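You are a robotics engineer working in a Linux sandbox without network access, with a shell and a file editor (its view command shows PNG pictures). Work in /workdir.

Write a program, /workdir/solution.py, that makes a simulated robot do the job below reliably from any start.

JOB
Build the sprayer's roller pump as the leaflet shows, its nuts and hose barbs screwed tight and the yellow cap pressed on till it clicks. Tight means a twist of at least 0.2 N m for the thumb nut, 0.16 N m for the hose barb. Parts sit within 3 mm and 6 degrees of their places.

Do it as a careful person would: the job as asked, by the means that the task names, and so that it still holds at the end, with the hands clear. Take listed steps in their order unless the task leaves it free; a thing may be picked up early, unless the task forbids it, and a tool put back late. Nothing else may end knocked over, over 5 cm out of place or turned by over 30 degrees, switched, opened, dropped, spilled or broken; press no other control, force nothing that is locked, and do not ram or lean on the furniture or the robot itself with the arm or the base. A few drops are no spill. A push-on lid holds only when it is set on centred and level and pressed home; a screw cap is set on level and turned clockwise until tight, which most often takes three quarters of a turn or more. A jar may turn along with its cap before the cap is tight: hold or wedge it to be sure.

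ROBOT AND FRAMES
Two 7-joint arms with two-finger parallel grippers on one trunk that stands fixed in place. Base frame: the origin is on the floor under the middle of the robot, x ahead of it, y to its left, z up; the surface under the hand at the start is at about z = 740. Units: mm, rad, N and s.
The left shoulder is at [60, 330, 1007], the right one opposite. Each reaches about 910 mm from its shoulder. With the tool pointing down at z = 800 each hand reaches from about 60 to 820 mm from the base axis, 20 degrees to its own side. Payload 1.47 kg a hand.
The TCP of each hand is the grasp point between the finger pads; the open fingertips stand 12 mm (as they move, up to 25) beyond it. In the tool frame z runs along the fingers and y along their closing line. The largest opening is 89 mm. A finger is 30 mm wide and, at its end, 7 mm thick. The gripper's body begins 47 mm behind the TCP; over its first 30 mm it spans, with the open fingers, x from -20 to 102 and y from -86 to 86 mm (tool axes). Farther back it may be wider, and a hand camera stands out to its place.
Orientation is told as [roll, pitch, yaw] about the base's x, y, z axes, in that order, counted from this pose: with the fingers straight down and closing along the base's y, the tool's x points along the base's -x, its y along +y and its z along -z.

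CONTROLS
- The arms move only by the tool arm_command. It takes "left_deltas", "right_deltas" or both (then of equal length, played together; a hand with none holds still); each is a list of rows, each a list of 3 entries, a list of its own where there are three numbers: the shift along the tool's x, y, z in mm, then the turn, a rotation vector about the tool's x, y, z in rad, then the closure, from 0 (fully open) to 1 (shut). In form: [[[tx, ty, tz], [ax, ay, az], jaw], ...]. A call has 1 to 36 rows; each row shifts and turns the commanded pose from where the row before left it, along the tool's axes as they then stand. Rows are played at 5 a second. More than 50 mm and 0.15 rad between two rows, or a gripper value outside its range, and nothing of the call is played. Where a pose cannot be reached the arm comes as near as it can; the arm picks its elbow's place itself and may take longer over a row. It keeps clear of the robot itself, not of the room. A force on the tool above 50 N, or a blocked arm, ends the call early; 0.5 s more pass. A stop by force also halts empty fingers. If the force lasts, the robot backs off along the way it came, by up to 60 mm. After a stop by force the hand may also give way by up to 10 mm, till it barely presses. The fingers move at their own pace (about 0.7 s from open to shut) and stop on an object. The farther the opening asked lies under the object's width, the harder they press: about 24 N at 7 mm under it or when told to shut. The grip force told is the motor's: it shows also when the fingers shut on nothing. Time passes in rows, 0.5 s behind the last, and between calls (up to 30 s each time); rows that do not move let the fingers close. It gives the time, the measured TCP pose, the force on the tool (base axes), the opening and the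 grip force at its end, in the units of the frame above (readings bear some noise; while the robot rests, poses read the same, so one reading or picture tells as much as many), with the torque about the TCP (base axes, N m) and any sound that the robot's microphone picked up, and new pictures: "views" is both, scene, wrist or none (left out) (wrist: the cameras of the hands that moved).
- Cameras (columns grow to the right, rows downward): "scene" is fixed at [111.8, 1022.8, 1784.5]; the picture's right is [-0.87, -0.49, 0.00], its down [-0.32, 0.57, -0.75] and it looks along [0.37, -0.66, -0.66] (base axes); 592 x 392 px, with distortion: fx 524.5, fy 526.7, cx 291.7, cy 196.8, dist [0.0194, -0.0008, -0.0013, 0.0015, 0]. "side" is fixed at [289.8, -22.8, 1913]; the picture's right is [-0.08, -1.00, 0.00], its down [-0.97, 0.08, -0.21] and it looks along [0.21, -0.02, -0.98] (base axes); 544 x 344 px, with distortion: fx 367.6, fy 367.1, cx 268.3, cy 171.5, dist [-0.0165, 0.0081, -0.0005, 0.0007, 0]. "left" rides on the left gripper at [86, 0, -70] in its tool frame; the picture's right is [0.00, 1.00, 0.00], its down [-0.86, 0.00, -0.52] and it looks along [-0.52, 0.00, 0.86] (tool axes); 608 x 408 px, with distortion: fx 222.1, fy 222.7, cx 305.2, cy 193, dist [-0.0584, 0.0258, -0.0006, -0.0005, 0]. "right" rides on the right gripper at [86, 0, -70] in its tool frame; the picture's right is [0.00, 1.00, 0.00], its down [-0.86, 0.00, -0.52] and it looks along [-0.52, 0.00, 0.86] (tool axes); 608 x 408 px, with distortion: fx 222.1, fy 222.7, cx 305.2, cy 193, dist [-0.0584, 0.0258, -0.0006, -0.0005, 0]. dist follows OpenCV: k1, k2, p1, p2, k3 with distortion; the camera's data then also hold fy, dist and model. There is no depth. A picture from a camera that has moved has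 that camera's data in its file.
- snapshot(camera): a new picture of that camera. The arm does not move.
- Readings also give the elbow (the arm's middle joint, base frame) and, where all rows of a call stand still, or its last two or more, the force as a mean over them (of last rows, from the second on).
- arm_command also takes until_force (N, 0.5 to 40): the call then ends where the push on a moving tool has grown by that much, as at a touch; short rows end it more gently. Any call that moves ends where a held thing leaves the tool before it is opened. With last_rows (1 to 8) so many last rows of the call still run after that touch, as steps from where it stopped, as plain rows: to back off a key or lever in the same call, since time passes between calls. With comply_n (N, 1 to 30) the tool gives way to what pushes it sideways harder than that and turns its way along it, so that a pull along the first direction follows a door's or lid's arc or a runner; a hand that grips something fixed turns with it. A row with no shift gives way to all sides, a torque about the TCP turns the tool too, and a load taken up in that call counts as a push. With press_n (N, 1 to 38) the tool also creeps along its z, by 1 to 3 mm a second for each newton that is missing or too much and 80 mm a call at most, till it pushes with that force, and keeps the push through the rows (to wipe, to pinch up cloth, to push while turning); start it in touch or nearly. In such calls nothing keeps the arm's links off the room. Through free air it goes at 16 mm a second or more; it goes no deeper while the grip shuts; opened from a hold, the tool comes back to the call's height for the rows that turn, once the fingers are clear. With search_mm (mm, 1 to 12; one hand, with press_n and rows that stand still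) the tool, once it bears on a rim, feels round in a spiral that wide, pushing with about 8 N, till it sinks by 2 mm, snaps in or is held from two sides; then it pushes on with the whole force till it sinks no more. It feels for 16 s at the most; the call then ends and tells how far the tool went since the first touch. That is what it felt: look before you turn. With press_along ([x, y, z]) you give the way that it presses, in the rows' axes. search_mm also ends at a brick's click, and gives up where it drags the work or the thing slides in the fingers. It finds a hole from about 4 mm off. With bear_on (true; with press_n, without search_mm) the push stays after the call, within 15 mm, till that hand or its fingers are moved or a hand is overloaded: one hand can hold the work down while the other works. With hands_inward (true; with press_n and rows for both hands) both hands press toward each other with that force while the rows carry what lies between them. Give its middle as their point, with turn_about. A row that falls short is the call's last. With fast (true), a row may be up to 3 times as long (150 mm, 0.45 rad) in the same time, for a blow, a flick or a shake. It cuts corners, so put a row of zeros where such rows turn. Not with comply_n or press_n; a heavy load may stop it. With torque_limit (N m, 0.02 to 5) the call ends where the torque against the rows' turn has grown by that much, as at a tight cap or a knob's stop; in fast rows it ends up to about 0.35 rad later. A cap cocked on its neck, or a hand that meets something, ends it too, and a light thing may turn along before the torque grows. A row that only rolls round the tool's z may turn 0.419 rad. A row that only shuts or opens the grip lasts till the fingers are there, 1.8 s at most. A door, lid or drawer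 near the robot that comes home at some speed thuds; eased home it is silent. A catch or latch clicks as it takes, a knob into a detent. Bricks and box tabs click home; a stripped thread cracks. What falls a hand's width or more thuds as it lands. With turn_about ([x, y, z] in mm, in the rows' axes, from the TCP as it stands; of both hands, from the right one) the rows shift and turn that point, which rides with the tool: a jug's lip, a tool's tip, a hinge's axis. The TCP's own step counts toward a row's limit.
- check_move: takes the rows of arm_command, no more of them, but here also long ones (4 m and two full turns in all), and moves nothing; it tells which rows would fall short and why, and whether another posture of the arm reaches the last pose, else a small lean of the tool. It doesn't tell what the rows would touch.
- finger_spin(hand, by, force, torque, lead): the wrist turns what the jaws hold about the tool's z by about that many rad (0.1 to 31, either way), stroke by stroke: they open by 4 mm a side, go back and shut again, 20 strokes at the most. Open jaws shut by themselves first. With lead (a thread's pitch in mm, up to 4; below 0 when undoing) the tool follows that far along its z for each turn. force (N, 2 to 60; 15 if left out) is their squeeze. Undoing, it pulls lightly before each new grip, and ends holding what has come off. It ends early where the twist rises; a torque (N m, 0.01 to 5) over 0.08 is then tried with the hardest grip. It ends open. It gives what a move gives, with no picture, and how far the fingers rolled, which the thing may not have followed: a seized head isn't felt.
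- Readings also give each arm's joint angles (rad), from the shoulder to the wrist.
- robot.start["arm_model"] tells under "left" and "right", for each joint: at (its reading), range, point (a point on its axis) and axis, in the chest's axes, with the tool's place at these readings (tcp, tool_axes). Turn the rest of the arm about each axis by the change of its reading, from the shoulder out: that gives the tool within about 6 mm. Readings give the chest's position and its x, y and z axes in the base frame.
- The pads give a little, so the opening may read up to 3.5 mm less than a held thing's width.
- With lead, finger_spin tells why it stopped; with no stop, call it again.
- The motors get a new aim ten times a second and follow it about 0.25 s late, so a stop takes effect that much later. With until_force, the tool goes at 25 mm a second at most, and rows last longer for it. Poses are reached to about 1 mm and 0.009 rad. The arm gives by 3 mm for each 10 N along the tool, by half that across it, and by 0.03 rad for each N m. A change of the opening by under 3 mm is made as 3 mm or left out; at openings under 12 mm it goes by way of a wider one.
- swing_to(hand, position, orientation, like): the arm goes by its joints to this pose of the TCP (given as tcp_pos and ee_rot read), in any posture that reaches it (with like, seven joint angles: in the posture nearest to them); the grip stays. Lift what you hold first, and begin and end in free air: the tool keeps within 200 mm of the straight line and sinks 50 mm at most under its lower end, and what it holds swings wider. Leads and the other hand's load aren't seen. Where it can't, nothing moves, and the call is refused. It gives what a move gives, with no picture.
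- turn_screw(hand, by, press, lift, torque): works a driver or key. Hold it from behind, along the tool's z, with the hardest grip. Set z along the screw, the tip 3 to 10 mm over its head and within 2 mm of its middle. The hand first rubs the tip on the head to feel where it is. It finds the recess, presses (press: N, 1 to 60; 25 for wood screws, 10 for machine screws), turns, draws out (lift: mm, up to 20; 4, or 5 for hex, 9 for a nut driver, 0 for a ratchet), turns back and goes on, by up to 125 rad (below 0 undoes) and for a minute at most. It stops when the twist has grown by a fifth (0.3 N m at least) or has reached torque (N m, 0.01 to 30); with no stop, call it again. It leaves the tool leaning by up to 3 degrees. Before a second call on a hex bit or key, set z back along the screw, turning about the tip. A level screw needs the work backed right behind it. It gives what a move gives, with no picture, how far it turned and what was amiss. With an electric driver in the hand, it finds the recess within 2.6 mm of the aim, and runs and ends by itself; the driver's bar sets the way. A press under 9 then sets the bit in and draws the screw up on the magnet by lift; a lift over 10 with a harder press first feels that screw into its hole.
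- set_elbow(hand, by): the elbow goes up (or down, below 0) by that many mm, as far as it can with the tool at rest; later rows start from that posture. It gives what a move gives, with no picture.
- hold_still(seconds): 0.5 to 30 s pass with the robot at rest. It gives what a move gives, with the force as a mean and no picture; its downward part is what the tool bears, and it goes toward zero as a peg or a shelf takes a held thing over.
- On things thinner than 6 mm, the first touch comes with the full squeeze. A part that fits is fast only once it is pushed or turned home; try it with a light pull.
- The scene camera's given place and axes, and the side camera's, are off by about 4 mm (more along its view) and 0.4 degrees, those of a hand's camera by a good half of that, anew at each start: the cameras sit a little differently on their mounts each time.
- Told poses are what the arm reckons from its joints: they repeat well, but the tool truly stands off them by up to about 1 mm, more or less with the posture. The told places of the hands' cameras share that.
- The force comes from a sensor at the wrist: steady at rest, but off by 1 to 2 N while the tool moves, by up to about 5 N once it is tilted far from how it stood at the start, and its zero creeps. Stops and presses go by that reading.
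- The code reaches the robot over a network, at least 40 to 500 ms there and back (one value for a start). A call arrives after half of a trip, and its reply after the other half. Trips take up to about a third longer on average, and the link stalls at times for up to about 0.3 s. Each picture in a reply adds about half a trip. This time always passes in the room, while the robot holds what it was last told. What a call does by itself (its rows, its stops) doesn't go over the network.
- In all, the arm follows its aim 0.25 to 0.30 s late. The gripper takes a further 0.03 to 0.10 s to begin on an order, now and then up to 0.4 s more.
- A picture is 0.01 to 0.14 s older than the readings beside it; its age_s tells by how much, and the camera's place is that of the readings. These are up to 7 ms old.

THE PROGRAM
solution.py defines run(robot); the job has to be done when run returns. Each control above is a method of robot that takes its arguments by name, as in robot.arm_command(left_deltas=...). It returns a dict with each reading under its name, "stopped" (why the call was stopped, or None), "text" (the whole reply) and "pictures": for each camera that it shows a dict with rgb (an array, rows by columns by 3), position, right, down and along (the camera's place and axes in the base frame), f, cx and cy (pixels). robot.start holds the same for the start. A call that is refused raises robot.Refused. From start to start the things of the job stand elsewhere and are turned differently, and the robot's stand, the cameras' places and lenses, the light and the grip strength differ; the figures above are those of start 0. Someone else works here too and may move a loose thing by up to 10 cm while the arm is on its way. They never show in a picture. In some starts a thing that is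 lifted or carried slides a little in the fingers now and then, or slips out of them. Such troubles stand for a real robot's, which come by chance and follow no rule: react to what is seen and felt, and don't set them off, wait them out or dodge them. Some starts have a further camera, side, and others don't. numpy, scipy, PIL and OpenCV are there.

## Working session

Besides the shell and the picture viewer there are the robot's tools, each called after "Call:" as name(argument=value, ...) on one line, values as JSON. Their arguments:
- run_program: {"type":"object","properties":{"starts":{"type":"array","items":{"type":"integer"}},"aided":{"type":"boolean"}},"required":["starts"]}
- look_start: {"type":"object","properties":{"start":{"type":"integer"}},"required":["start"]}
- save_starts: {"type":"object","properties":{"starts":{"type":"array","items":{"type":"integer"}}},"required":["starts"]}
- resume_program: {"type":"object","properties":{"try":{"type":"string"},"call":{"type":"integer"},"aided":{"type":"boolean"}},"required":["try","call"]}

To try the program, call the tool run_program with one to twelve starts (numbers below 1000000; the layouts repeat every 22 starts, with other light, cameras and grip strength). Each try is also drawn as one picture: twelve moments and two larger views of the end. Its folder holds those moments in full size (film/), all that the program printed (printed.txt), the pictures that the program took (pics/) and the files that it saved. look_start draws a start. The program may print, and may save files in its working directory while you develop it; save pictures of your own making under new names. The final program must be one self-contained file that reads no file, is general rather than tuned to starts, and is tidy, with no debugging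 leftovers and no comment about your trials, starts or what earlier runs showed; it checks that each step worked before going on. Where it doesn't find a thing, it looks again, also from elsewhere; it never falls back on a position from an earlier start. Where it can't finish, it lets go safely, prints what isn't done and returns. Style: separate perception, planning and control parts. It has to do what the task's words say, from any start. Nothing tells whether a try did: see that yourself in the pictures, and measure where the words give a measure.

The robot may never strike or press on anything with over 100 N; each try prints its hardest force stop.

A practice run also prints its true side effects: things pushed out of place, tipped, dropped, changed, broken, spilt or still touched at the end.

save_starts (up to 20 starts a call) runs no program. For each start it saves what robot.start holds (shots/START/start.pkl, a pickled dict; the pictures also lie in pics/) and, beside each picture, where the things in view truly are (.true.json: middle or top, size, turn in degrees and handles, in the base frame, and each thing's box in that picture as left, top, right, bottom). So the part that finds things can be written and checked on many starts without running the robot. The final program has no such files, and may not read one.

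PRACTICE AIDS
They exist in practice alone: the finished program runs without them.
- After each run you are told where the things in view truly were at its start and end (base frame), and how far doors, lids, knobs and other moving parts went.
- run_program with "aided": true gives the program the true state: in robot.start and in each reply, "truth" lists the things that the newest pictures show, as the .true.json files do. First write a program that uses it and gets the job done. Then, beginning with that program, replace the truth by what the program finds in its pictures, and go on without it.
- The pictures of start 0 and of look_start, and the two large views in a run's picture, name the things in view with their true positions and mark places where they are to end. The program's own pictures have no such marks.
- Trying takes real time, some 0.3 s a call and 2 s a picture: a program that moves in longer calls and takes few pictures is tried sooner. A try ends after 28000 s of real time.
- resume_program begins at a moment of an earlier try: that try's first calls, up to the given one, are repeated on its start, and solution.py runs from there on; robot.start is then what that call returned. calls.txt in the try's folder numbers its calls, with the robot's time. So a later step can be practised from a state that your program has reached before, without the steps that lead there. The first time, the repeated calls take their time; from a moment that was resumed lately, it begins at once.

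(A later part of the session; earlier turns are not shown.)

```bash
cd /workdir && cat src/20_view.py src/25_world.py
```

```text
# ======================================================================================================================
# Perception
# ======================================================================================================================

TABLE_COLOUR = np.array([92.0, 118.0, 102.0])
DOUBTFUL, PERCHED, LIKELY, SURE = 0.7, 0.75, 0.98, 1.15
FAILED_FITS = (ValueError, cv2.error)  # raised where pictures show too little to work on
MOUNT_SPREAD = np.array([2.5, 2.5, 2.5, 0.005, 0.005, 0.005])

# Tests on a pixel's redness log(R/G), blueness log(B/G) and brightness (the table's is 1), after white balance.
COLOURS = {
    'table': lambda red, blue, light: red < -0.125,
    'pale': lambda red, blue, light: ((red > -0.125) & (red < 0.125 - 0.2 * blue) & (blue > -0.28 - 0.7 * red)
                                      & (light > np.clip(0.9 + 1.5 * blue - red, 0.5, 0.78))),
    'ivory': lambda red, blue, light: (red > -0.125) & (red < 0.15) & (blue < 0.01) & (blue > -0.3) & (light > 0.8),
    'dark': lambda red, blue, light: (red > -0.125) & (red < 0.2) & (blue > -0.3) & (light < 0.82),
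    'yellow': lambda red, blue, light: (red > -0.1) & (blue < -0.27) & (blue < -0.13 - 1.7 * red) & (light > 0.3),
    'wood': lambda red, blue, light: (red > 0.11) & (blue < -0.08) & (blue > -0.13 - 1.7 * red) & (light > 0.8),
    'brown': lambda red, blue, light: (red > 0.08) & (blue < 0.2 - 0.55 * red) & (light < 1.05),
    'grey': lambda red, blue, light: abs(red) < 0.125,
    'shiny': lambda red, blue, light: (red > -0.1) & (blue > -0.15 - 0.9 * red) & (light > 0.7),
    'orange': lambda red, blue, light: (red > 0.25) & (blue < -0.3 * red) & (blue > -0.13 - 1.7 * red),
    'red': lambda red, blue, light: (red > 0.5) & (blue > -0.3),
}


class Camera:
    """A hand's camera: its pose in the tool frame, as told and as now known, and its last known colour balance."""

    def __init__(self, picture, tool):
        axes = np.column_stack([picture['right'], picture['down'], picture['along']])
        self.told_mount = inverse(tool) @ frame(picture['position'], Rotation.from_matrix(axes).as_matrix())
        self.mount, self.gain = self.told_mount, np.ones(3)

    def balance(self, rgb):
        """Sets the gains that give the table its known colour, if enough of it shows."""
        pixels = rgb[::2, ::2].reshape(-1, 3) + 1.0
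        pixels = pixels[pixels[:, 1] > 35]
        green = np.log(pixels[:, 1] / pixels[:, 0]) + 0.5 * np.log(pixels[:, 1] / pixels[:, 2])
        greenest = np.sort(green)[-1000:].min(initial=1)
        if greenest > 0.15:
            self.gain = TABLE_COLOUR / np.median(pixels[green > greenest - 0.15], axis=0)


class View:
    """One picture of a hand's camera, rid of its distortion."""

    def __init__(self, picture, camera, tool, width):
        self.camera, self.tool, self.width = camera, tool, width
        self.lens = np.array([[picture['f'], 0, picture['cx']], [0, picture['fy'], picture['cy']], [0, 0, 1]])
        self.size = picture['rgb'].shape[1::-1]
        camera.balance(picture['rgb'])
        source, _ = cv2.initUndistortRectifyMap(self.lens, np.asarray(picture['dist'], float), None, self.lens,
                                                self.size, cv2.CV_32FC2)
        image = cv2.remap((picture['rgb'] * camera.gain).astype(np.float32), source, None, cv2.INTER_CUBIC)
        self.image = cv2.GaussianBlur(image, (0, 0), 0.6)
        self.inside = ((source > 0) & (source < np.subtract(self.size, 1))).all(axis=2)
        self.remount()

    def remount(self):
        """Takes over the camera's place on its mount as now known."""
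        self.pose = self.tool @ self.camera.mount
        self.eye = self.pose[:3, 3]
        self.matrix = self.lens @ inverse(self.pose)[:3]
        covered = (~self.inside).astype(np.uint8)
        for solid in gripper(round(self.width)).solids[:6]:
            cv2.fillConvexPoly(covered, self.silhouette(apply(self.tool @ GRIPPER_IN_TOOL, solid.corners())), 1)
        covered[int(0.86 * self.size[1]):] = 1
        covered[0] = covered[:, 0] = covered[:, -1] = 1
        self.clear = cv2.dilate(covered, np.ones((7, 7), np.uint8)) == 0
        self.masks = {}

    def project(self, points):
        seen = points @ self.matrix[:, :3].T + self.matrix[:, 3]
        return seen[..., :2] / np.maximum(seen[..., 2:], 1)

    def silhouette(self, points):
        return cv2.convexHull(self.project(points).round().clip(-5000, 5000).astype(np.int32))

    def places(self, points):
        """Where points fall in the flattened picture; points outside it fall on its border."""
        u, v, w = self.matrix[:, :3] @ points.reshape(-1, 3).T + self.matrix[:, 3:]
        w = np.maximum(w, 1)
        columns = np.minimum(np.maximum(u / w + 0.5, 0), self.size[0] - 1).astype(np.int32)
        rows = np.minimum(np.maximum(v / w + 0.5, 0), self.size[1] - 1).astype(np.int32)
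        return (rows * self.size[0] + columns).reshape(points.shape[:-1])

    def rays(self, pixels):
        flat = (np.asarray(pixels, float) - self.lens[:2, 2]) / np.diag(self.lens)[:2]
        return unit(np.concatenate([flat, np.ones_like(flat[..., :1])], axis=-1)) @ self.pose[:3, :3].T

    def at_height(self, pixels, z):
        rays = self.rays(pixels)
        return self.eye + rays * (z - self.eye[2]) / np.minimum(rays[..., 2:], -0.05)

    def mask(self, colour):
        if colour not in self.masks:
            r, g, b = cv2.split(np.maximum(self.image, 0) + 2)
            self.masks[colour] = COLOURS[colour](np.log(r / g), np.log(b / g), g / TABLE_COLOUR[1]) & self.clear
        return self.masks[colour]

    def sees(self, points, others=()):
        """Which points show in the picture, covered neither by the gripper nor by other things."""
        seen = self.clear.take(self.places(points))
        for other in others:
            if seen.any():
                seen[seen] = ~other.hides(points[seen], self.eye)
        return seen

    def nearest_edges(self, pixels, normals, span):
        """Offsets (px) along the normals to the picture's nearest strong edges, and the strengths of these."""
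        offsets = np.arange(-round(2 * span) - 2, round(2 * span) + 3) / 2
        profile = 0
        for side in (-1, 0, 1):
            line = (pixels + side * normals[:, ::-1] * [-1, 1])[:, None] + normals[:, None] * offsets[:, None]
            profile = profile + cv2.remap(self.image, line.astype(np.float32), None, cv2.INTER_CUBIC) / 3
        slope = norm(profile[:, 2:] - profile[:, :-2])
        before, here, after = slope[:, :-2], slope[:, 1:-1], slope[:, 2:]
        offsets = offsets[2:-2]
        merit = np.where((here > before) & (here >= after), np.sqrt(here) * np.exp(-(offsets / span) ** 2 / 0.72), 0)
        best = np.arange(len(pixels)), merit.argmax(axis=1)
        bend = np.minimum(before[best] - 2 * here[best] + after[best], -1e-6)
        fine = np.clip(0.25 * (before[best] - after[best]) / bend, -0.5, 0.5)
        in_shade = np.maximum(1, np.sqrt(200 / (norm(profile[:, 2:-2][best]) + 20)))
        return offsets[best[1]] + fine, np.where(merit[best] > 0, here[best] * in_shade, 0)


def in_the_way(thing, others, eye):
    """The other things that come near the line of sight to a thing."""
    middle = thing.middle
    length = norm(eye - middle)
    toward = (eye - middle) / length
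    near = []
    for other in others:
        away = other.middle - middle
        miss = norm(away - toward * np.clip(away @ toward, 0, length))
        if other is not thing and miss < other.kind.shape.reach + thing.kind.shape.reach:
            near.append(other)
    return near


def outline(thing, view, others):
    """The thing's edges that the view shows, as points and tangents."""
    eye = apply(inverse(thing.pose), view.eye)
    points, tangents = thing.kind.shape.edges(eye)
    shown = view.sees(apply(thing.pose, points))
    shown[shown] = ~thing.kind.shape.hides(points[shown], eye)
    points, tangents = apply(thing.pose, points[shown]), tangents[shown] @ thing.pose[:3, :3].T
    shown = view.sees(points, in_the_way(thing, others, view.eye))
    return points[shown], tangents[shown]


def edge_equations(thing, view, points, tangents, span):
    """How far the picture's edges lie from the thing's, and how that changes as the thing or the camera moves."""
    pixels = view.project(points)
    along = unit(view.project(points + 0.1 * tangents) - pixels)
    normals = along[:, ::-1] * [1, -1]
    misses, strengths = view.nearest_edges(pixels, normals, span)
    pull = np.column_stack([np.sum((view.project(points + 0.1 * axis) - pixels) * normals, 1) / 0.1
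                            for axis in (X, Y, Z)])
    by_thing = np.hstack([pull, np.cross(points - thing.middle, pull)])
    axes = view.pose[:3, :3]
    by_camera = -np.hstack([pull @ axes, np.cross(points - view.eye, pull) @ axes])
    return misses, np.clip((strengths - 4) / 14, 0, 1), by_thing, by_camera


def resting_spread(thing, place=6.0, height=0.4):
    """How far a thing on a level top may be off, as a 6x6 covariance of shift and turn."""
    spread = np.diag([place ** 2, place ** 2, height ** 2, 0.003 ** 2, 0.003 ** 2, 0])
    standing = abs(thing.axis[2]) > 0.99
    if not standing or thing.kind.period:
        spread[5, 5] = 0.15 ** 2
    if not standing:
        tipping = unit(np.cross(Z, thing.axis))
        spread[3:, 3:] += 0.02 ** 2 * np.outer(tipping, tipping)
        if thing.kind is ROTOR:
            spread[3:, 3:] += 0.15 ** 2 * np.outer(thing.axis, thing.axis)
    return spread + 1e-8 * np.eye(6)


def fit(things, spread, views, others=(), spans=(5, 3.5, 2.5, 1.5, 1.5), camera=None):
    """Moves the things, and the camera on its mount if one is given, until their edges lie on the pictures' edges.

    spread is the covariance of the things' shifts and turns. Returns the share of the edges that are borne out.
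    """
    size = 6 * len(things) + 6
    stiffness = np.linalg.inv(block_diag(spread, np.diag(MOUNT_SPREAD ** 2)))
    moved, borne_out = np.zeros(size), 0.0
    if camera:
        moved[-6:] = np.concatenate(offset(np.eye(4), inverse(camera.told_mount) @ camera.mount))
    for span in spans:
        rows, misses, weights = [], [], []
        for (k, thing), view in itertools.product(enumerate(things), views):
            points, tangents = outline(thing, view, [*things, *others])
            if len(points) > 3:
                zoom = max(1.0, view.lens[0, 0] / norm(thing.middle - view.eye)) if span > 2 else 1.0
                miss, weight, by_thing, by_camera = edge_equations(thing, view, points, tangents, span * zoom)
                row = np.zeros((len(points), size))
                row[:, 6 * k:6 * k + 6] = by_thing
                row[:, -6:] = by_camera * (view.camera is camera)
                rows.append(row / zoom), misses.append(miss / zoom), weights.append(weight)
        if not rows:
            return 0.0
        rows, misses, weights = np.vstack(rows), np.concatenate(misses), np.concatenate(weights)
        step = np.zeros(size)
        for _ in range(6):
            trust = weights / (1 + ((misses - rows @ step) / (0.25 * span)) ** 2)
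            step = np.linalg.solve(rows.T @ (rows * trust[:, None]) + stiffness,
                                   rows.T @ (trust * misses) - stiffness @ moved)
        moved += step
        for thing, own in zip(things, step.reshape(-1, 6)):
            thing.pose = shifted(turned(thing.pose, own[3:], thing.middle), own[:3])
        if camera:
            camera.mount = camera.mount @ frame(step[-6:-3], turn(step[-3:]))
            for view in views:
                view.remount()
        borne_out = float(np.mean(weights * (abs(misses - rows @ step) < 0.9)))
    return borne_out


def colour_share(colour, points, views, others=()):
    """For each point, the share of the views in which it shows in this colour."""
    hits, counts = np.zeros((2, *points.shape[:-1]))
    for view in views:
        places = view.places(points)
        seen = view.sees(points[0], others)[None] if others else view.clear.take(places)
        hits, counts = hits + (seen & view.mask(colour).take(places)), counts + seen
    return (hits + 0.005) / (counts + 0.01)


def likeness(spots, poses, views, others=()):
    """How well poses agree with the pictures' colours, 1 at best. A single pose may have others in front of it."""
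    score = 1.0
    for colour, points, weight in spots:
        points = points @ poses[:, :3, :3].transpose(0, 2, 1) + poses[:, None, :3, 3]
        share = colour_share(colour, points, views, others)
        score = score - abs(weight) * (1 - share if weight > 0 else share ** 3).mean(axis=1)
    return score


def wrong_ends(thing, views):
    """How strongly the views show a hole where the thing has a closed end, or none where it has one: 0 to 1."""
    wrong, weights, radius = 0.0, 0.1, max(thing.kind.bores, default=0)
    for bore, z, outward in zip(thing.kind.bores, (0, thing.kind.height), (-1, 1)):
        inner, rim = (apply(thing.pose, ring(r, z, 8)) for r in (0.5 * radius, radius + 2))
        for view in views:
            weight = max(0.0, outward * unit(view.eye - rim.mean(axis=0)) @ thing.axis - 0.3) * view.sees(rim).all()
            darkest, around = (view.image[..., 1].take(view.places(points)) for points in (inner, rim))
            hollow = darkest.min() < 0.7 * np.median(around)
            wrong, weights = wrong + weight * (hollow != (bore > 0)), weights + weight
    return wrong / weights


def examine(thing, views, others, place=6.0):
    """Fits a resting thing to the views. Returns how well its edges, and how well its colours, are borne out."""
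    edges = fit([thing], resting_spread(thing, place), views, others)
    tall = [other for other in others if other.kind.height > 50]
    return edges - 0.4 * wrong_ends(thing, views), likeness(thing.kind.spots, thing.pose[None], views, tall)[0]


def bright_disc(centre, radius, view, others):
    """The middle of a bright level disc within a few mm of a point; None if too little of its rim shows."""
    spokes = ring(1, 0, 36)
    spokes = spokes[view.sees(centre + (radius + 1) * spokes + 2 * Z, others)]
    if len(spokes) < 24:
        return None
    centres = centre + np.array([(x, y, 0) for x, y in itertools.product(np.linspace(-4.5, 4.5, 37), repeat=2)])
    inner, outer = (cv2.remap(view.image[..., 1], view.project(centres[:, None] + r * spokes).astype(np.float32), None,
                              cv2.INTER_LINEAR) for r in (radius - 0.6, radius + 0.6))
    return centres[(inner - outer).mean(axis=1).argmax()]


def best_views(point, views, others, count=5):
    """The views that show a point from nearest and steepest."""
    around = point + np.vstack([ring(8, 0, 4), [[0, 0, 0]]])
    clear = [view for view in views if view.sees(around, others).sum() >= 4]
    return sorted(clear, key=lambda view: norm(view.eye - point) / unit(view.eye - point)[2] ** 2)[:count]


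def blobs(colour, view, reach, explained=None):
< truncated lines 283-309 >
..., TABLE + 1]]))[0] < 20:
            levels += [TABLE + level for level in fixture.kind.levels]
    return levels


def guess_rest(kind, rotations, level, view, pixel, views):
    """The resting thing of a kind, near a pixel's line of sight, that agrees best with the views; and its likeness."""
    poses = []
    for rotation in rotations:
        middle = rotation @ kind.spots[0][1].mean(axis=0)
        lift = level - (kind.shape.corners @ rotation[2]).min()
        poses.append(frame(view.at_height(pixel, lift + middle[2]) - middle, rotation))
    poses = np.array(poses)
    for stage, step in enumerate(np.geomspace(max(6, kind.shape.reach / 5), 1.5, 3 + int(kind.shape.reach / 50))):
        poses = np.repeat(poses, 9, axis=0)
        poses[:, :2, 3] += np.tile(list(itertools.product((-step, 0, step), repeat=2)), (len(poses) // 9, 1))
        scores = likeness(kind.spots, poses, views)
        poses = poses[np.argsort(-scores)[:max(60 >> stage, 8)]]
    return Thing(kind, poses[0]), float(scores.max())


def overlap(thing, others):
    """The greatest share of a thing that lies inside one of the others."""
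    inner = apply(thing.pose, thing.kind.spots[0][1])
    return max((np.mean(other.distance(inner) < -1.5) for other in others), default=0.0)


def apart(thing, others):
    return overlap(thing, others) <= 0.1


def borne(thing, others):
    """Whether the table or another thing lies right under the thing's lowest points."""
    corners = thing.corners
    lowest = corners[corners[:, 2] < corners[:, 2].min() + 1]
    return lowest[0, 2] < TABLE + 2 or any(other.distance(lowest.mean(axis=0)) < 3 for other in others)


def anywhere(point):
    return 230 < point[0] < 1000 and abs(point[1]) < 900


def recognise(kinds, view, pixel, views, others):
    """The resting thing of one of the kinds that best explains the views near a pixel's line of sight; its score."""
    levels = levels_under(view.at_height(pixel, TABLE + 20), others)
    guesses = [guess_rest(kind, rotations, level, view, pixel, views[:4])
               for kind in kinds for rotations in kind.rests() for level in levels]
    guesses = [(thing, score) for thing, score in guesses if borne(thing, others) and apart(thing, others)]
    least = max([0.5] + [score for _, score in guesses]) - 0.3
    scores = {thing: examine(thing, views, others) for thing, score in guesses if score > least}
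    if not scores:
        return None, 0.0

    def merit(thing):
        return scores[thing][0] + scores[thing][1] / 2

    best = max(scores, key=merit)
    if scores[best][0] < 0.6 and sum(scores[best]) > DOUBTFUL:
        scores.update({thing: examine(thing, views, others) for thing in best.slid() if apart(thing, others)})
        best = max(scores, key=merit)
    return best, sum(scores[best])


def detect(kinds, views, known, trust=anywhere, enough=1):
    """Finds resting things of some kinds that share a colour. Returns them with their scores, the surest first.

    trust tells for a point how much a find there counts, from 0 to 1.
    If the patches of that colour do not yield enough, it goes on to what is left of them, for things may touch.
    """
    colour, reach = kinds[0].colour, max(kind.shape.reach for kind in kinds)
    found, sure = [], []
    for leftovers in (False, True):
        explained = [thing for thing in known + sure if thing.kind.colour == colour] if leftovers else None
        seeds = [(view, pixel) for view in views if len(sure) < enough for pixel in blobs(colour, view, reach, explained)]
        tried = []
        for view, pixel in sorted(seeds, key=lambda seed: seed[0].rays(seed[1])[2]):
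            spot, others = view.at_height(pixel, TABLE + 20), known + sure
            if len(sure) == enough or not trust(spot) or sum(norm(spot - other) < 0.5 * reach for other in tried) > 1:
                continue
            if any(other.hides(spot[None] - 10 * unit(view.eye - spot), view.eye)[0]
                   for other in others if other.kind.colour == colour or other.kind.height > 30):
                continue
            tried.append(spot)
            witnesses = best_views(spot, views, known) or [view]
            thing, score = recognise(kinds, view, pixel, witnesses, others)
            score *= trust(thing.middle) if thing else 0
            if score > DOUBTFUL:
                found.append((score if len(witnesses) > 1 else min(score, LIKELY), thing))
                sure += [thing] * int(found[-1][0] > SURE)
    distinct = []
    for score, thing in sorted(found, key=lambda pair: -pair[0]):
        if apart(thing, [other for _, other in distinct]):
            distinct.append((score, thing))
    return distinct


def perched_pose(kind, pump, views, others, random):
    """The pose over the pump, at any tilt, that agrees best with the views' colours: a narrowing random search."""
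    zone = (-70, -105, FACE - 10), (70, 105, FACE + 55)
    middles, turns = random.uniform(*zone, (12000, 3)), Rotation.from_rotvec(np.zeros((12000, 3)))
    for step in (8, 8, 6, 4, 3, 2, 1.4, 1, 0):
        poses = np.tile(np.eye(4), (len(middles), 1, 1))
        poses[:, :3, :3], poses[:, :3, 3] = turns.as_matrix(), middles - turns.apply(kind.shape.middle)
        scores = likeness(SPOTS_ON_PUMP.get(kind, kind.spots), pump.pose @ poses, views)
        for other in (other for other in others if other.kind.colour == kind.colour):
            scores -= other.distance(apply(pump.pose, middles)) < 5
        best = np.repeat(np.argsort(-scores)[:50], 80)
        middles = np.clip(middles[best] + random.normal(0, step / 2, (len(best), 3)), *zone)
        turns = Rotation.from_rotvec(random.normal(0, step / 10, (len(best), 3))) * turns[best]
    return pump.pose @ poses[best[0]]


def find_perched(kind, places, pump, views, others):
    """The thing that best explains the views if it rests on top of the pump or at one of the places; its score."""
    random, scores = np.random.default_rng(), {}

    def weigh(pose, spin):
        thing = Thing(kind, turned(pose, spin, apply(pose, kind.shape.middle)))
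        edges = [fit([thing], np.diag([3, 3, 3, 0.2, 0.2, 0.2]) ** 2, views, others) for _ in range(2)][-1]
        colours = likeness(SPOTS_ON_PUMP.get(kind, kind.spots), thing.pose[None], views)[0]
        scores[thing] = edges - 0.4 * wrong_ends(thing, views) + colours / 2 - 2 * overlap(thing, others)

    guess = perched_pose(kind, pump, views, others, random)
    for spin in np.array([0 * X, 2 * X, X, -X, Y, -Y]) * np.pi / 2:
        weigh(guess, guess[:3, :3] @ spin)
    for place, spin in itertools.product(places, np.unique(kind.period * np.arange(3) / 3)):
        weigh(place, spin * Z)
    for _ in range(15):
        weigh(max(scores, key=scores.get).pose, random.normal(0, 0.25, 3))
    best = max(scores, key=scores.get)
    return best.base_down(), scores[best]


class Bench:
    """The table top as far as the views show it, with the leaflet and whatever else stands about on it."""

    PITCH, CORNER = 5.0, np.array([150.0, -950.0, TABLE])

    def __init__(self, views):
        self.cells = self.grid(190, 400) + self.CORNER
        bare = np.any([view.mask('table').take(view.places(self.cells)) for view in views], axis=0)
        labels, _ = ndimage.label(ndimage.binary_opening(bare, iterations=2))
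        top = self.cells[labels == 1 + np.bincount(labels.ravel(), minlength=2)[1:].argmax()]
        self.top = Prism(cv2.convexHull(top[:, :2].astype(np.float32))[:, 0], -1e4, 1e4)
        self.covered = ~bare & (self.top.distance(self.cells) < 0)

    def grid(self, *counts):
        return np.moveaxis(np.indices((*counts, 1)), 0, -1)[:, :, 0] * self.PITCH

    def holds(self, points, margin=10):
        return self.top.distance(np.asarray(points)) < -margin

    def leaflet(self):
        """The leaflet is known by its foot edge, with covered table behind it and bare table before and beside it."""
        half, finds = LEAFLET_WIDTH / 2 - self.PITCH, []
        for yaw in np.radians(np.arange(-45, 46)):
            local = (self.grid(101, 101) - [50 * self.PITCH, 50 * self.PITCH, 0]) @ turn(Z * yaw)
            under = box(0, 40, -half, half, -1, 1).distance(local) < 0
            around = (box(-25, 40, -half - 25, half + 25, -1, 1).distance(local) < 0) & ~under
            scores = cv2.filter2D(self.covered.astype(np.float32), -1, under / under.sum() - around / around.sum())
            finds.append((scores.max(), yaw, self.cells.reshape(-1, 3)[scores.argmax()]))
        score, yaw, place = max(finds, key=lambda find: find[0])
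        return [Thing(TENT, frame(place - 2 * heading(yaw), turn(Z * yaw)) @ LEAFLET_STANDING)] * int(score > 0.6)

    def clutter(self, known):
        """Columns over the wider patches of covered table that no known thing explains."""
        unexplained = self.covered.copy()
        for thing in known:
            shadow = Prism(cv2.convexHull(thing.corners[:, :2].astype(np.float32))[:, 0], -1e4, 1e4)
            unexplained[unexplained] = shadow.distance(self.cells[unexplained]) > (90 if thing.kind is TENT else 15)
        labels, count = ndimage.label(ndimage.binary_opening(unexplained, np.ones((9, 9))))
        plans = [cv2.convexHull(self.cells[labels == 1 + k, :2].astype(np.float32))[:, 0] for k in range(count)]
        return [Thing(Kind('clutter', 1, Shape([Prism(plan, 0, 200)]), 'pale'), frame(TABLE * Z)) for plan in plans]


class World:
    """What is known of the bench: the pump, the parts in it, the loose parts, and the things to keep clear of."""

    def __init__(self, pump):
        self.pump, self.bench = pump, None
        self.fixtures, self.clutter, self.seated, self.loose, self.doubtful = [], [], [], [], []

    @property
    def things(self):
        return [self.pump, *self.seated, *self.fixtures, *self.loose]

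    @property
    def rotor(self):
        return next(thing for thing in self.seated if thing.kind is ROTOR)

    def besides(self, *things):
        return [other for other in self.things if other not in things]

    def lacking(self, kind):
        return kind.count - sum(thing.kind is kind for thing in self.things)

    def trust(self, point):
        """How much a find at a point counts: nothing off the table or in the leaflet, less amid unknown things."""
        if not self.bench.holds(point) or any(other.distance(point) < 3 for other in self.fixtures if other.kind is TENT):
            return 0.0
        return 0.8 if any(patch.distance(point) < 20 for patch in self.clutter) else 1.0

    def add_found(self, kinds, views, into):
        """Looks for things of some kinds in the views and adds as many as are lacking."""
        for _, group in itertools.groupby(kinds, key=lambda kind: kind.colour):
            group = [kind for kind in group if self.lacking(kind)]
            if group:
                for score, thing in detect(group, views, self.things, self.trust, sum(map(self.lacking, group))):
                    (into if score > LIKELY and self.lacking(thing.kind) else self.doubtful).append(thing)

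    def add_perched(self, kind, places, views):
        """Looks for a part that has come to rest on top of the pump or sticks at one of the places. Returns success."""
        close = best_views(apply(self.pump.pose, (SHAFT_TOP + 5) * Z), views, [], 8)
        thing, score = find_perched(kind, places, self.pump, close, self.things)
        self.loose += [thing] * int(score > PERCHED)
        return score > PERCHED

    def perched(self, kind):
        return [thing for thing in self.loose if thing.kind is kind and thing.middle[2] > TABLE + FACE - 15]

    def map_bench(self, views):
        """Finds everything on the bench that is not yet in the pump."""
        self.bench = Bench(views)
        self.fixtures, self.clutter, self.loose, self.doubtful = self.bench.leaflet(), [], [], []
        self.add_found((ROLLER_RACK, ROTOR_BLOCK), views, self.fixtures)
        self.add_found(LARGE_PARTS, views, self.loose)
        self.clutter = self.bench.clutter(self.things)
        self.add_found(SMALL_PARTS, views, self.loose)
        self.fixtures += self.bench.clutter(self.things)

    def confirm(self, thing, views):
        """Fits a loose part to close views, tipped over if that suits them better. Returns whether it is there."""
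        others = self.besides(thing)
        edges = examine(thing, views, others, 3.0)[0]
        for rival in list(thing.other_rests()) if thing.kind.bores else []:
            if (more := examine(rival, views, others)[0]) > edges + 0.1:
                thing.pose, edges = rival.pose, more
        bare = colour_share('table', apply(thing.pose, thing.kind.spots[0][1])[None], views).mean()
        return edges > 0.4 and bare < 0.2

    def end_face_share(self, thing, views):
        """How much of a sunken part's end face shows in its colour; what is hidden counts half."""
        colour, radius = END_FACES[thing.kind]
        points = apply(thing.pose, ring(radius, thing.kind.height, 24))
        return colour_share(colour, points[None], views, self.besides(thing)).mean()

    def locate_rollers(self, views):
        """Finds where each seated roller stands in its slot."""
        offsets = {thing: [] for thing in self.seated if thing.kind is ROLLER}
        for view in views:
            self.locate_pump([view])
            for roller, seen in offsets.items():
                top = bright_disc(apply(roller.pose, ROLLER.height * Z), 8.2, view, [self.pump, self.rotor])
                seen += [] if top is None else [top - self.rotor.middle]
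        for roller, seen in offsets.items():
            if seen:
                roller.pose[:2, 3] = (self.rotor.middle + np.median(seen, axis=0))[:2]

    def calibrate(self, views):
        """Finds how a camera sits on its mount, from its views of the bare pump body from all sides."""
        for _ in range(5):
            self.pump.pose[2, 3] = TABLE
            fit([self.pump], resting_spread(self.pump, height=0.05), views, spans=(12, 9, 7, 5, 3.5, 2.5, 1.5, 1.5),
                camera=views[0].camera)

    def locate_pump(self, views, others=()):
        """Fits the pump and the parts in it to the views, as one piece but for the rotor's turn and a little play."""
        things = [self.pump] + [thing for thing in self.seated if thing.kind in (ROTOR, PLATE)]
        spread = np.kron(np.ones((len(things),) * 2), np.diag([2.0, 2.0, 1.5, 0, 0, 0]) ** 2)
        play = {PUMP: (0.01, 0.002), ROTOR: (0.15, 0.1), PLATE: (0.3, 0.01)}
        spread += block_diag(*[np.diag([shift, shift, 0.05, 0.001, 0.001, spin]) ** 2
                               for shift, spin in (play[thing.kind] for thing in things)])
        before = self.pump.pose
        borne_out = fit(things, spread, views, [*self.besides(*things), *others], spans=(3, 2.5, 1.5, 1.5))
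        for thing in self.seated:
            if thing not in things:
                thing.pose = self.pump.pose @ inverse(before) @ thing.pose
        return borne_out
```

```bash
cd /workdir && cat src/30_plan.py
```

```text
# ======================================================================================================================
# Planning
# ======================================================================================================================

FACINGS = np.arange(24) * np.pi / 12
HALF_FINGER = 15.3


@dataclass(frozen=True)
class Grip:
    """The stretch of a part that the fingers take: its width, its ends, and how far along it the tips go."""
    width: float
    low: float
    high: float
    depth: float
    on_shoulder: bool = False


GRIPS = {ROTOR: Grip(15, 61.6, 111, 31, True), ROLLER: Grip(19, 0, 44, 14), PLATE: Grip(47.2, 8, 24, 14, True),
         NUT: Grip(25.4, 11, 23, 11), SEAL: Grip(34.6, 0, 8, 6.5), BEARING: Grip(35, 0, 11, 8),
         BARB: Grip(18.8, 24.6, 52, 24, True), CAP: Grip(24.4, 0, 21.5, 13.5)}


@dataclass(frozen=True)
class Thread:
    """How far a part advances in one turn, and the twist (N m) that makes it tight."""
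    lead: float
    tight: float


THREADS = {NUT: Thread(1.25, 0.2), BARB: Thread(2.0, 0.16)}


@dataclass(frozen=True)
class Seat:
    """A part's place in the pump, with heights over the pump's base.

    The part's base is at height when seated, at entry when it begins to go in, and at release when the fingers have
    brought it in as far as a push can. rim is the height of what surrounds a part that sinks in.
    """
    kind: Kind
    index: int
    height: float
    entry: float
    release: float
    rim: float = 0.0

    @property
    def top(self):
        """Where fingertips come to rest on the seated part or its rim."""
        return max(self.height + self.kind.height, self.rim)

    @property
    def press_opening(self):
        """The opening with which the fingers press on the part: astride the shaft where that comes through it."""
        return 19 if self.kind in (PLATE, SEAL, BEARING) else 0

    def pose(self, world, height=None):
        """The pose of the seated part, or of the part over its seat with its base at some height."""
        pump = world.pump.pose
        if self.kind is ROLLER:
            rotor = world.rotor.pose
            slot = heading(azimuth(rotor[:3, 0]) + 2 * np.pi * self.index / SLOTS)
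            widest = BORE_RADIUS - GRIPS[ROLLER].width / 2 + slot @ pump[:3, :2] @ BORE_CENTRE
            place = rotor[:3, 3] + slot * min((SLOT_RADIUS - 0.5 + widest) / 2, SLOT_RADIUS + 0.4)
        else:
            place = apply(pump, {NUT: STUDS, BARB: PORTS}.get(self.kind, np.zeros((1, 3)))[self.index])
        return frame([*place[:2], pump[2, 3] + (height or self.height)], turn(Z * azimuth(pump[:3, 0])))


POCKET, POCKET_RIM = FACE + POCKET_FLOOR, FACE + BOSS_TOP

# The leaflet's steps, in its order.
SEATS = [Seat(kind, index, *heights) for kind, *heights in (
    (ROTOR, FLOOR - STUB, FACE - STUB, FLOOR - STUB),
    (ROLLER, FLOOR, FACE, FLOOR + GRIPS[ROLLER].depth + 2.5, FACE),
    (PLATE, FACE, SHAFT_TOP, FACE),
    (NUT, FACE + PLATE_THICKNESS, STUD_TOP, STUD_TOP - 7),
    (SEAL, POCKET, SHAFT_TOP, POCKET_RIM, POCKET_RIM),
    (BEARING, POCKET + SEAL.height, SHAFT_TOP, POCKET_RIM - 2, POCKET_RIM),
    (BARB, PORT_TOP - THREAD_LENGTH, PORT_TOP, PORT_TOP - 5.5),
    (CAP, SHAFT_TOP - 16, SHAFT_TOP, SHAFT_TOP - 15)) for index in range(kind.count)]


@dataclass
class Grasp:
    """A way to take a part: the tool's pose, the part's width once held, its span as it lies, the opening for it."""
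    tool: np.ndarray
    width: float
    span: float
    opening: float = 0.0
    cost: float = 0.0

    @property
    def neat(self):
        return self.span == self.width


@dataclass
class Plan:
    """One hand takes a part and lets go of it with the tool at release: in a seat, or else on the table."""
    hand: str
    thing: Thing
    grasp: Grasp
    release: np.ndarray
    cost: float
    seat: Seat = None

    @property
    def goal(self):
        """The part's pose when it is let go."""
        return self.release @ inverse(self.grasp.tool) @ self.thing.pose


def tool_pose(position, facing, lean=0.0):
    """The tool pointing down with its camera toward facing; a lean above 0 raises the camera."""
    return frame(position, turn(Z * (facing + np.pi)) @ turn(Y * lean) @ TOOL_DOWN)


def upright(tool, position):
    """The tool at a position, turned the shortest way to point straight down."""
    return frame(position, turn_onto(tool[:3, 2], -Z) @ tool[:3, :3])


def nearest_to(points, thing, within):
    near = points[norm(points - thing.middle) < thing.kind.shape.reach + within]
    return float(thing.distance(near).min()) if len(near) else within


def room(tool, opening, obstacles, load=None, balls=None, enough=25.0):
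    """How much nearer the gripper, its load and the arm could safely come to the table or an obstacle."""
    fingers, rest = (apply(tool, points) for points in gripper_skin(round(opening)))
    groups = [(fingers, 1.0), (rest, 5.0)]
    groups += [] if load is None else [(apply(tool, load), 1.0)]
    groups += [] if balls is None else [(balls, 60.0)]
    least = min([enough, rest[:, 2].min() - TABLE - 6] + ([] if balls is None else [balls[:, 2].min() - TABLE - 70]))
    for obstacle in obstacles:
        if norm(obstacle.middle - tool[:3, 3]) < obstacle.kind.shape.reach + 420:
            least = min(least, *(nearest_to(points, obstacle, enough + gap) - gap for points, gap in groups))
    return least


def room_from_above(tool, opening, obstacles, balls):
    """The room that there is on the way straight down to a pose."""
    least = room(tool, opening, obstacles, balls=balls)
    for rise in (15, 35):
        if least > 0:
            least = min(least, room(shifted(tool, rise * Z), opening, obstacles))
    return least


def crowding(least_room):
    return 6 / (least_room + 1.5)


def side_grasp(thing, facing, lean, aside=0.0):
    """The fingers close across the part's axis, which lies so far aside from their middle."""
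    grip, tool = GRIPS[thing.kind], tool_pose((0, 0, 0), facing, lean)
    along, across = tool[:3, 2] @ thing.axis, norm(np.cross(tool[:3, 2], thing.axis))
    place = grip.high - grip.depth if along < 0 else grip.low + grip.depth
    if grip.on_shoulder:
        back = HALF_FINGER * across if along < 0 else HALF_FINGER * (1 + along) / max(across, 0.1)
        place = max(grip.high - grip.depth, grip.low + 1 + back)
    lying = abs(thing.axis[2]) < 0.5
    if lying and along < 0:
        place = max(place, (grip.low + 1.5) * grip.on_shoulder + 1 + HALF_FINGER * across - 5 * along)
    elif lying and thing.kind.two_ended:
        place = min(place, grip.high + 5 - HALF_FINGER * across - 5 * along)
    tip = apply(thing.pose, place * Z) + 5 * lying * tool[:3, 2]
    short = max(0.0, thing.corners[:, 2].min() + 1.5 + HALF_FINGER * abs(np.sin(lean)) - tip[2])
    if lean and not lying:
        slide = np.clip(short / np.sin(lean), -10.0, 10.0)
        tip, short = tip + slide * tool[:3, 0], short - slide * np.sin(lean)
    tool[:3, 3] = tip + short * Z - fingertip(grip.width) * tool[:3, 2] + aside * tool[:3, 0]
    return Grasp(tool, grip.width, grip.width, cost=2 * abs(lean) + abs(aside) / 9) if place < grip.high + 4 else None


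def neat_grasps(thing):
    """Grasps that hold a part in a known way."""
    tilt, toward = tilt_of(thing.pose), azimuth(thing.axis)
    if np.sin(tilt) < 0.07:
        leans = np.radians((0, 12, 24, 33, 42) if tilt < 1 else (-34, -30, 0, 24, 42, 57))
        found = [side_grasp(thing, facing, lean) for facing in FACINGS for lean in leans]
    elif tilt < 0.7:
        found = [side_grasp(thing, toward + flip, sign * tilt + more)
                 for flip, sign in ((np.pi, 1), (0, -1)) for more in (0, 0.3, 0.6)]
    else:
        found = [side_grasp(thing, toward + flip, lean)
                 for flip in (0, np.pi) for lean in np.radians((-34, -30, -25, 0, 15, 30, 42))]
    return [grasp for grasp in found if grasp]


def rough_grasp(thing, tool, spot):
    """The fingers close round a spot on a lying part's axis, and the part swivels into line between them."""
    slant = abs(tool[:3, 1] @ thing.axis)
    width = GRIPS[thing.kind].width if slant < 0.7 else thing.kind.height
    tool = frame(apply(thing.pose, spot * Z) + (4 - fingertip(width)) * tool[:3, 2], tool[:3, :3])
    skin = apply(inverse(tool) @ thing.pose, thing.kind.skin)
    between = skin[abs(skin[:, 0]) < HALF_FINGER + 2.5, 1]
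    if 0.7 < slant < 0.95 or not len(between):
        return None
    tool = tool @ frame(Y * (between.min() + between.max()) / 2)
    span = np.ptp(between)
    low = min(apply(tool, gripper_skin(round(gap))[0])[:, 2].min() for gap in (width, span + 7))
    sunk = max(0.0, thing.corners[:, 2].min() + 1.2 - low)
    tool = shifted(tool, sunk * Z)
    core = apply(inverse(tool) @ thing.pose, np.outer(np.arange(thing.kind.height), Z))
    held = np.sum((abs(core[:, 0]) < HALF_FINGER) & (core[:, 2] < fingertip(width)))
    cost = 2 + 2 * np.arccos(-tool[2, 2]) + 3 * min(slant, 1 - slant) + abs(core[:, 0].mean()) / 15 + 8 / (held + 1)
    return Grasp(tool, width, span, cost=cost) if sunk < 3 and held > 6 else None


def awkward_grasps(thing):
    """More grasps, for a part that lies in a narrow place or far off. They only serve to move it."""
    if abs(thing.axis[2]) > 0.5:
        found = [side_grasp(thing, facing, lean, aside) for facing in np.append(FACINGS, FACINGS + np.pi / 24)
                 for lean, aside in [(0, -9), (0, 9), (0.3, -9), (0.3, 9), (0.5, 0), (0.75, 0), (0.88, 0), (1, 0)]
                 if np.sin(tilt_of(thing.pose)) < 0.07]
    else:
        tools = [tool_pose((0, 0, 0), azimuth(thing.axis) + facing, lean) @ frame(rotation=turn(X * roll))
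                 for facing in FACINGS for lean in (-0.3, 0, 0.3, 0.55, 0.8, 1) for roll in (-0.33, 0, 0.33)]
        found = [rough_grasp(thing, tool, spot) for tool in tools for spot in np.linspace(-4, thing.kind.height + 4, 5)]
    return [grasp for grasp in found if grasp]


def set_down(thing, grasp, righted):
    """The pose in which a part is let go, over the origin; None if the tool would lean too far for it.

    A righted part is turned about the fingers' closing line: from lying to standing, or from upside down to lying.
    """
    pointing, change = grasp.tool[:3, 2], np.eye(3)
    if righted and (not grasp.neat or abs(grasp.tool[:3, 1] @ thing.axis) > 0.5):
        return None
    if righted and thing.axis[2] < -0.7:
        change = turn_onto(thing.axis, -unit(pointing * [1, 1, 0] + 1e-6 * X))
    elif righted:
        change = turn_onto(thing.axis, -Z if thing.kind.two_ended and pointing @ thing.axis > 0 else Z)
    pose = frame(rotation=change) @ shifted(thing.pose, -thing.middle)
    pose[2, 3] += TABLE - apply(pose, thing.kind.shape.corners)[:, 2].min()
    tool = pose @ inverse(thing.pose) @ grasp.tool
    fingers, rest = (apply(tool, points)[:, 2].min() - TABLE for points in gripper_skin(round(grasp.width)))
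    drop = max(0.0, 1 - fingers, 5 - rest)
    fine = tool[2, 2] < -0.4 and tool[2, 0] > -0.58 and drop < (3 if abs(pose[2, 2]) > 0.99 and thing.kind.height > 15 else 11)
    return shifted(pose, drop * Z) if fine else None


class Planner:
    """Chooses hands, grasps, places and ways."""

    def __init__(self, world, arms):
        self.world, self.arms = world, arms
        self.shunned = []

    def shun(self, plan):
        """Makes other plans preferred to one that has failed."""
        self.shunned += [(plan.hand, plan.grasp.tool), (plan.hand, plan.release)]

    def nearest_hand(self, point):
        return min(self.arms, key=lambda hand: norm(point - self.arms[hand].shoulder))

    def reachable(self, hand, tools, rise):
        """For tool poses: the postures, which of them serve with room above, and what they cost."""
        tools = np.array(tools)
        angles, fine = self.arms[hand].solve(np.concatenate([tools, frame(rise * Z) @ tools]))
        angles, fine = angles[:len(tools)], fine.reshape(2, -1).all(axis=0)
        strain = 2 * np.maximum(0, 1 - angles[:, 3]) + 2 * np.maximum(0, 0.3 - angles[:, 5])
        for tried in (tool for other, tool in self.shunned if other == hand):
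            strain += 1.5 * ((norm(tools[:, :3, 3] - tried[:3, 3]) < 25) & (tools[:, :3, 0] @ tried[:3, 0] > 0.9))
        return angles, fine, strain + 0.15 * abs(angles[:, 6]) + 0.2 * abs(angles[:, 4])

    def free_grasps(self, hand, thing, grasps):
        """Those of the grasps that the hand can make, the best first."""
        if not grasps:
            return
        angles, fine, strain = self.reachable(hand, [grasp.tool for grasp in grasps], 40)
        costs = strain + [grasp.cost for grasp in grasps]
        obstacles, waiting = self.world.besides(thing), []
        for k in sorted(np.flatnonzero(fine), key=lambda k: costs[k]):
            while waiting and waiting[0].cost < costs[k] + crowding(25):
                yield waiting.pop(0)
            grasp, balls = grasps[k], self.arms[hand].balls(angles[k])[0]
            for gap, extra in ((7, 0), (3.5, 0.8)):
                opening = min(grasp.span + 2 * gap, 88)
                least = room_from_above(grasp.tool, opening, obstacles, balls)
                if least > 0:
                    waiting.append(replace(grasp, opening=opening, cost=costs[k] + extra + crowding(least)))
                if least > 4:
                    break
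            waiting.sort(key=lambda free: free.cost)
        yield from waiting

    def best_release(self, hand, thing, grasp, goals, costs, gap, rise, gone=()):
        """The best of the tool poses that bring the part to one of the goals: cost and index, or None."""
        tools = np.array(goals) @ inverse(thing.pose) @ grasp.tool
        angles, fine, strain = self.reachable(hand, tools, rise)
        costs = strain + costs + 0.1 * abs(angles[:, 6] - self.arms[hand].solve(grasp.tool)[0][0, 6])
        obstacles, best = self.world.besides(thing, *gone), None
        for k in sorted(np.flatnonzero(fine), key=lambda k: costs[k])[:60]:
            if best and best[0] < costs[k] + crowding(8):
                break
            balls = self.arms[hand].balls(angles[k])[0]
            least = room_from_above(shifted(tools[k], 3 * Z), grasp.width + 2 * gap, obstacles, balls)
            if least > 0 and (not best or costs[k] + crowding(least) < best[0]):
                best = costs[k] + crowding(least), k, tools[k]
        return best

    def seat_release(self, hand, thing, grasp, seat):
        period = thing.kind.period if thing.kind is not BARB else 0
        spins = np.arange(0, 2 * np.pi - 0.01, period) if period else FACINGS
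        goals = [turned(seat.pose(self.world, seat.release), Z * spin) for spin in spins]
        rise = seat.entry - seat.release + 10
        return self.best_release(hand, thing, grasp, goals, 0, 3.5, rise, self.world.perched(seat.kind))

    def serves(self, hand, seat):
        """Whether the hand could put a part into the seat."""
        thing = Thing(seat.kind, seat.pose(self.world))
        facing = azimuth(thing.middle - self.arms[hand].shoulder)
        return self.seat_release(hand, thing, side_grasp(thing, facing, 0), seat) is not None

    def into_seat(self, hand, thing, seats):
        """A plan that takes the part along its axis and puts it straight into one of the seats."""
        grasps = [grasp for grasp in neat_grasps(thing) if grasp.tool[:3, 2] @ thing.axis < -0.995]
        for grasp in itertools.islice(self.free_grasps(hand, thing, grasps), 5):
            for seat in seats:
                best = self.seat_release(hand, thing, grasp, seat)
                if best:
                    return Plan(hand, thing, grasp, best[2], grasp.cost + best[0], seat)
        return None

    def free_spots(self, thing, hands):
        """Places on the table, clear of everything else, that one of the hands reaches with ease; the nearest first."""
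        spots = np.array([(x, y, TABLE) for x in range(320, 720, 35) for y in range(-520, 700, 35)])
        spots = spots[self.world.bench.holds(spots, 70)]
        away = np.array([norm((spots - self.arms[hand].shoulder)[:, :2]) for hand in hands])
        spots = spots[((away > 360) & (away < 640)).any(axis=0)]
        gaps = np.min([other.distance(spots + 10 * Z) for other in self.world.besides(thing)], axis=0)
        gaps -= thing.kind.shape.reach
        costs = (norm(spots - thing.middle) + 0.5 * norm(spots - self.world.pump.middle)) / 300 + 30 / (gaps.clip(1) + 5)
        order = [k for k in np.argsort(costs) if gaps[k] > 20]
        return spots[order], costs[order]

    def table_releases(self, hand, thing, grasp, takers, righted):
        """Plans that set a grasped part down within the takers' reach; if it will not stand there, each turned anew."""
        spots, costs = self.free_spots(thing, takers)
        near = np.flatnonzero(norm((spots - self.arms[hand].shoulder)[:, :2]) < 680)[:30:3]
        pose = set_down(thing, grasp, righted)
        if pose is None or not len(near):
            return
        goals = [frame(spots[k] * [1, 1, 0], turn(Z * yaw)) @ pose for k in near for yaw in FACINGS]
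        extra = np.repeat(costs[near], len(FACINGS))
        for _ in range(1 if abs(pose[2, 2]) > 0.99 else 12):
            best = self.best_release(hand, thing, grasp, goals, extra, 6, 60)
            if not best:
                break
            yield Plan(hand, thing, grasp, best[2], grasp.cost + best[0] + 3)
            extra[best[1] % len(FACINGS)::len(FACINGS)] += 5

    def onto_table(self, hand, thing, grasps, takers, righted):
        """Plans that take a part with one of the grasps and set it down within the takers' reach."""
        grasps = [grasp for grasp in grasps if set_down(thing, grasp, righted) is not None]
        for grasp in itertools.islice(self.free_grasps(hand, thing, grasps), 6):
            yield from self.table_releases(hand, thing, grasp, takers, righted)

    def put_away(self, hand, thing, grasp):
        """A plan that sets a held part down anywhere, or None."""
        plans = (self.table_releases(hand, thing, grasp, [hand], righted) for righted in (True, False))
        return next(itertools.chain.from_iterable(plans), None)

    def plan(self, things, seats, last_hand):
        """The next move that brings one of the parts nearer to one of the seats, or None."""
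        hands = sorted(self.arms, key=lambda hand: hand != last_hand)
        served = {hand: list(itertools.islice((seat for seat in seats if self.serves(hand, seat)), 2))
                  for hand in hands}
        takers = [hand for hand in hands if served[hand]]
        for hand in hands:
            nearest = sorted(things, key=lambda thing: norm(thing.middle - self.arms[hand].shoulder))
            plans = (self.into_seat(hand, thing, served[hand]) for thing in nearest if served[hand])
            if plan := next((plan for plan in plans if plan), None):
                return plan
        for grasps_of, thing in itertools.product((neat_grasps, awkward_grasps), things if takers else []):
            if plan := self.bring_nearer(thing, grasps_of(thing), hands, takers):
                return plan
        for thing in things if takers else []:
            if plan := self.clear_around(thing, hands):
                return plan
        return None

    def clear_around(self, thing, hands):
        """A plan that takes the nearest loose neighbour away from a part."""
        gaps = {other: other.distance(thing.middle) for other in self.world.loose if other is not thing}
        for other in sorted((other for other in gaps if gaps[other] < 90), key=gaps.get):
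            if plan := self.bring_nearer(other, neat_grasps(other) + awkward_grasps(other), hands, hands):
                return plan
        return None

    def bring_nearer(self, thing, grasps, hands, takers):
        """A plan that stands the part within the takers' reach, or else leaves it where it can be righted."""
        for righted in (True, False):
            fetchers = takers if righted and thing.axis[2] > -0.7 else hands
            plans = [next((plan for plan in self.onto_table(hand, thing, grasps, fetchers, righted)
                           if self.leads_on(plan, takers)), None) for hand in hands]
            if any(plans):
                return min(filter(None, plans), key=lambda plan: plan.cost)
        return None

    def leads_on(self, plan, takers):
        """Whether the plan leaves the part standing, or where it can be righted."""
        thing, pose = plan.thing, plan.thing.pose
        thing.rest_at(plan.goal)
        further = (plan for hand in self.arms
                   for plan in itertools.islice(self.onto_table(hand, thing, neat_grasps(thing), takers, True), 2))
        possible = thing.axis[2] > 0.99 or any(self.leads_on(plan, takers) for plan in further)
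        thing.pose = pose
        return possible

    def roller_push(self, roller):
        """The hand and tool pose that set a long edge of the shut fingertips across the outer half of a roller's top."""
        outward = unit((roller.middle - self.world.rotor.middle) * [1, 1, 0])
        edge = apply(roller.pose, ROLLER.height * Z) + 4.5 * outward
        tools = [turned(tool_pose(edge - 7 * outward + fingertip(0) * Z, azimuth(outward) + side * np.pi / 2),
                        0.1 * np.cross(Z, outward), edge) for side in (-1, 1)]
        choices = []
        for hand in self.arms:
            _, fine, strain = self.reachable(hand, tools, 60)
            choices += [(cost, hand, tool) for cost, tool in zip(strain + 10 * ~fine, tools)]
        return min(choices, key=lambda choice: choice[0])[1:]

    def lookout(self, hand, thing, preferred=None):
        """A tool pose from which the hand's camera has the clearest view of a thing; the preferred one if it serves."""
        arm, others = self.arms[hand], self.world.besides(thing)
        points = apply(thing.pose, thing.kind.spots[0][1])
        bearing = azimuth(thing.middle - arm.shoulder)
        choices = [] if preferred is None else [preferred]
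        choices += [tool_pose(thing.middle + height * Z, bearing + facing, lean)
                    for height in (110, 160) for facing in sorted(wrap(FACINGS[::2]), key=abs) for lean in (0, 0.6)]
        best = -np.inf, None
        for tool in map(arm.within_reach, choices):
            eye = apply(tool, CAMERA_IN_TOOL)
            hidden = np.any([other.hides(points, eye) for other in others], axis=0).mean()
            in_sight = unit(thing.middle - eye) @ tool[:3, :3] @ CAMERA_SIGHT > 0.88
            merit = in_sight - hidden + min(0.0, room(tool, 50, [thing, *others]))
            if merit > 0.8:
                return tool
            best = max(best, (merit, tool), key=lambda pair: pair[0])
        return best[1]

    def way(self, hand, start, angles, goal, opening, load):
        """Poses to pass through, straight up from the start first and straight down to the goal last."""
        arm, obstacles = self.arms[hand], self.world.things
        skin = np.vstack([gripper_skin(round(opening))[0]] + ([] if load is None else [load]))
        best = -np.inf, None
        for pull, floor in itertools.product((0, 130), TABLE + np.array([65, 90, 120, 155, 200])):
            ends = [arm.within_reach(shifted(pose, max(0, floor - apply(pose, skin)[:, 2].min()) * Z))
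                    for pose in (start, goal)]
            postures = list(arm.solve(ends)[0])
            if ends[0][2, 3] < start[2, 3] + 1:
                ends[0], postures[0] = start, angles
            if pull:
                middle = arm.forward(np.mean(postures, axis=0)[None])[0][0]
                ends.insert(1, shifted(middle, pull * unit((arm.shoulder - middle[:3, 3]) * [1, 1, 0])))
                posture, fine = arm.solve(ends[1])
                if not fine[0]:
                    continue
                postures.insert(1, posture[0])
            path = np.vstack([np.linspace(a, b, 4 + int(12 * abs(b - a)[:4].max() + 3 * abs(b - a)[4:].max()))
                              for a, b in zip(postures, postures[1:])])
            tools = arm.forward(path)[0]
            rooms = [min(room(tool, opening, obstacles, load, balls), apply(tool, skin)[:, 2].min() - TABLE - 10)
                     for tool, balls in zip(tools, arm.balls(path))]
            merit = min(rooms) - min(22, rooms[0] - 2, rooms[-1] - 2) if min(rooms) > 8 else min(rooms) - 22
            if merit >= 0:
                return ends
            best = max(best, (merit, ends), key=lambda pair: pair[0])
        return best[1]
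```

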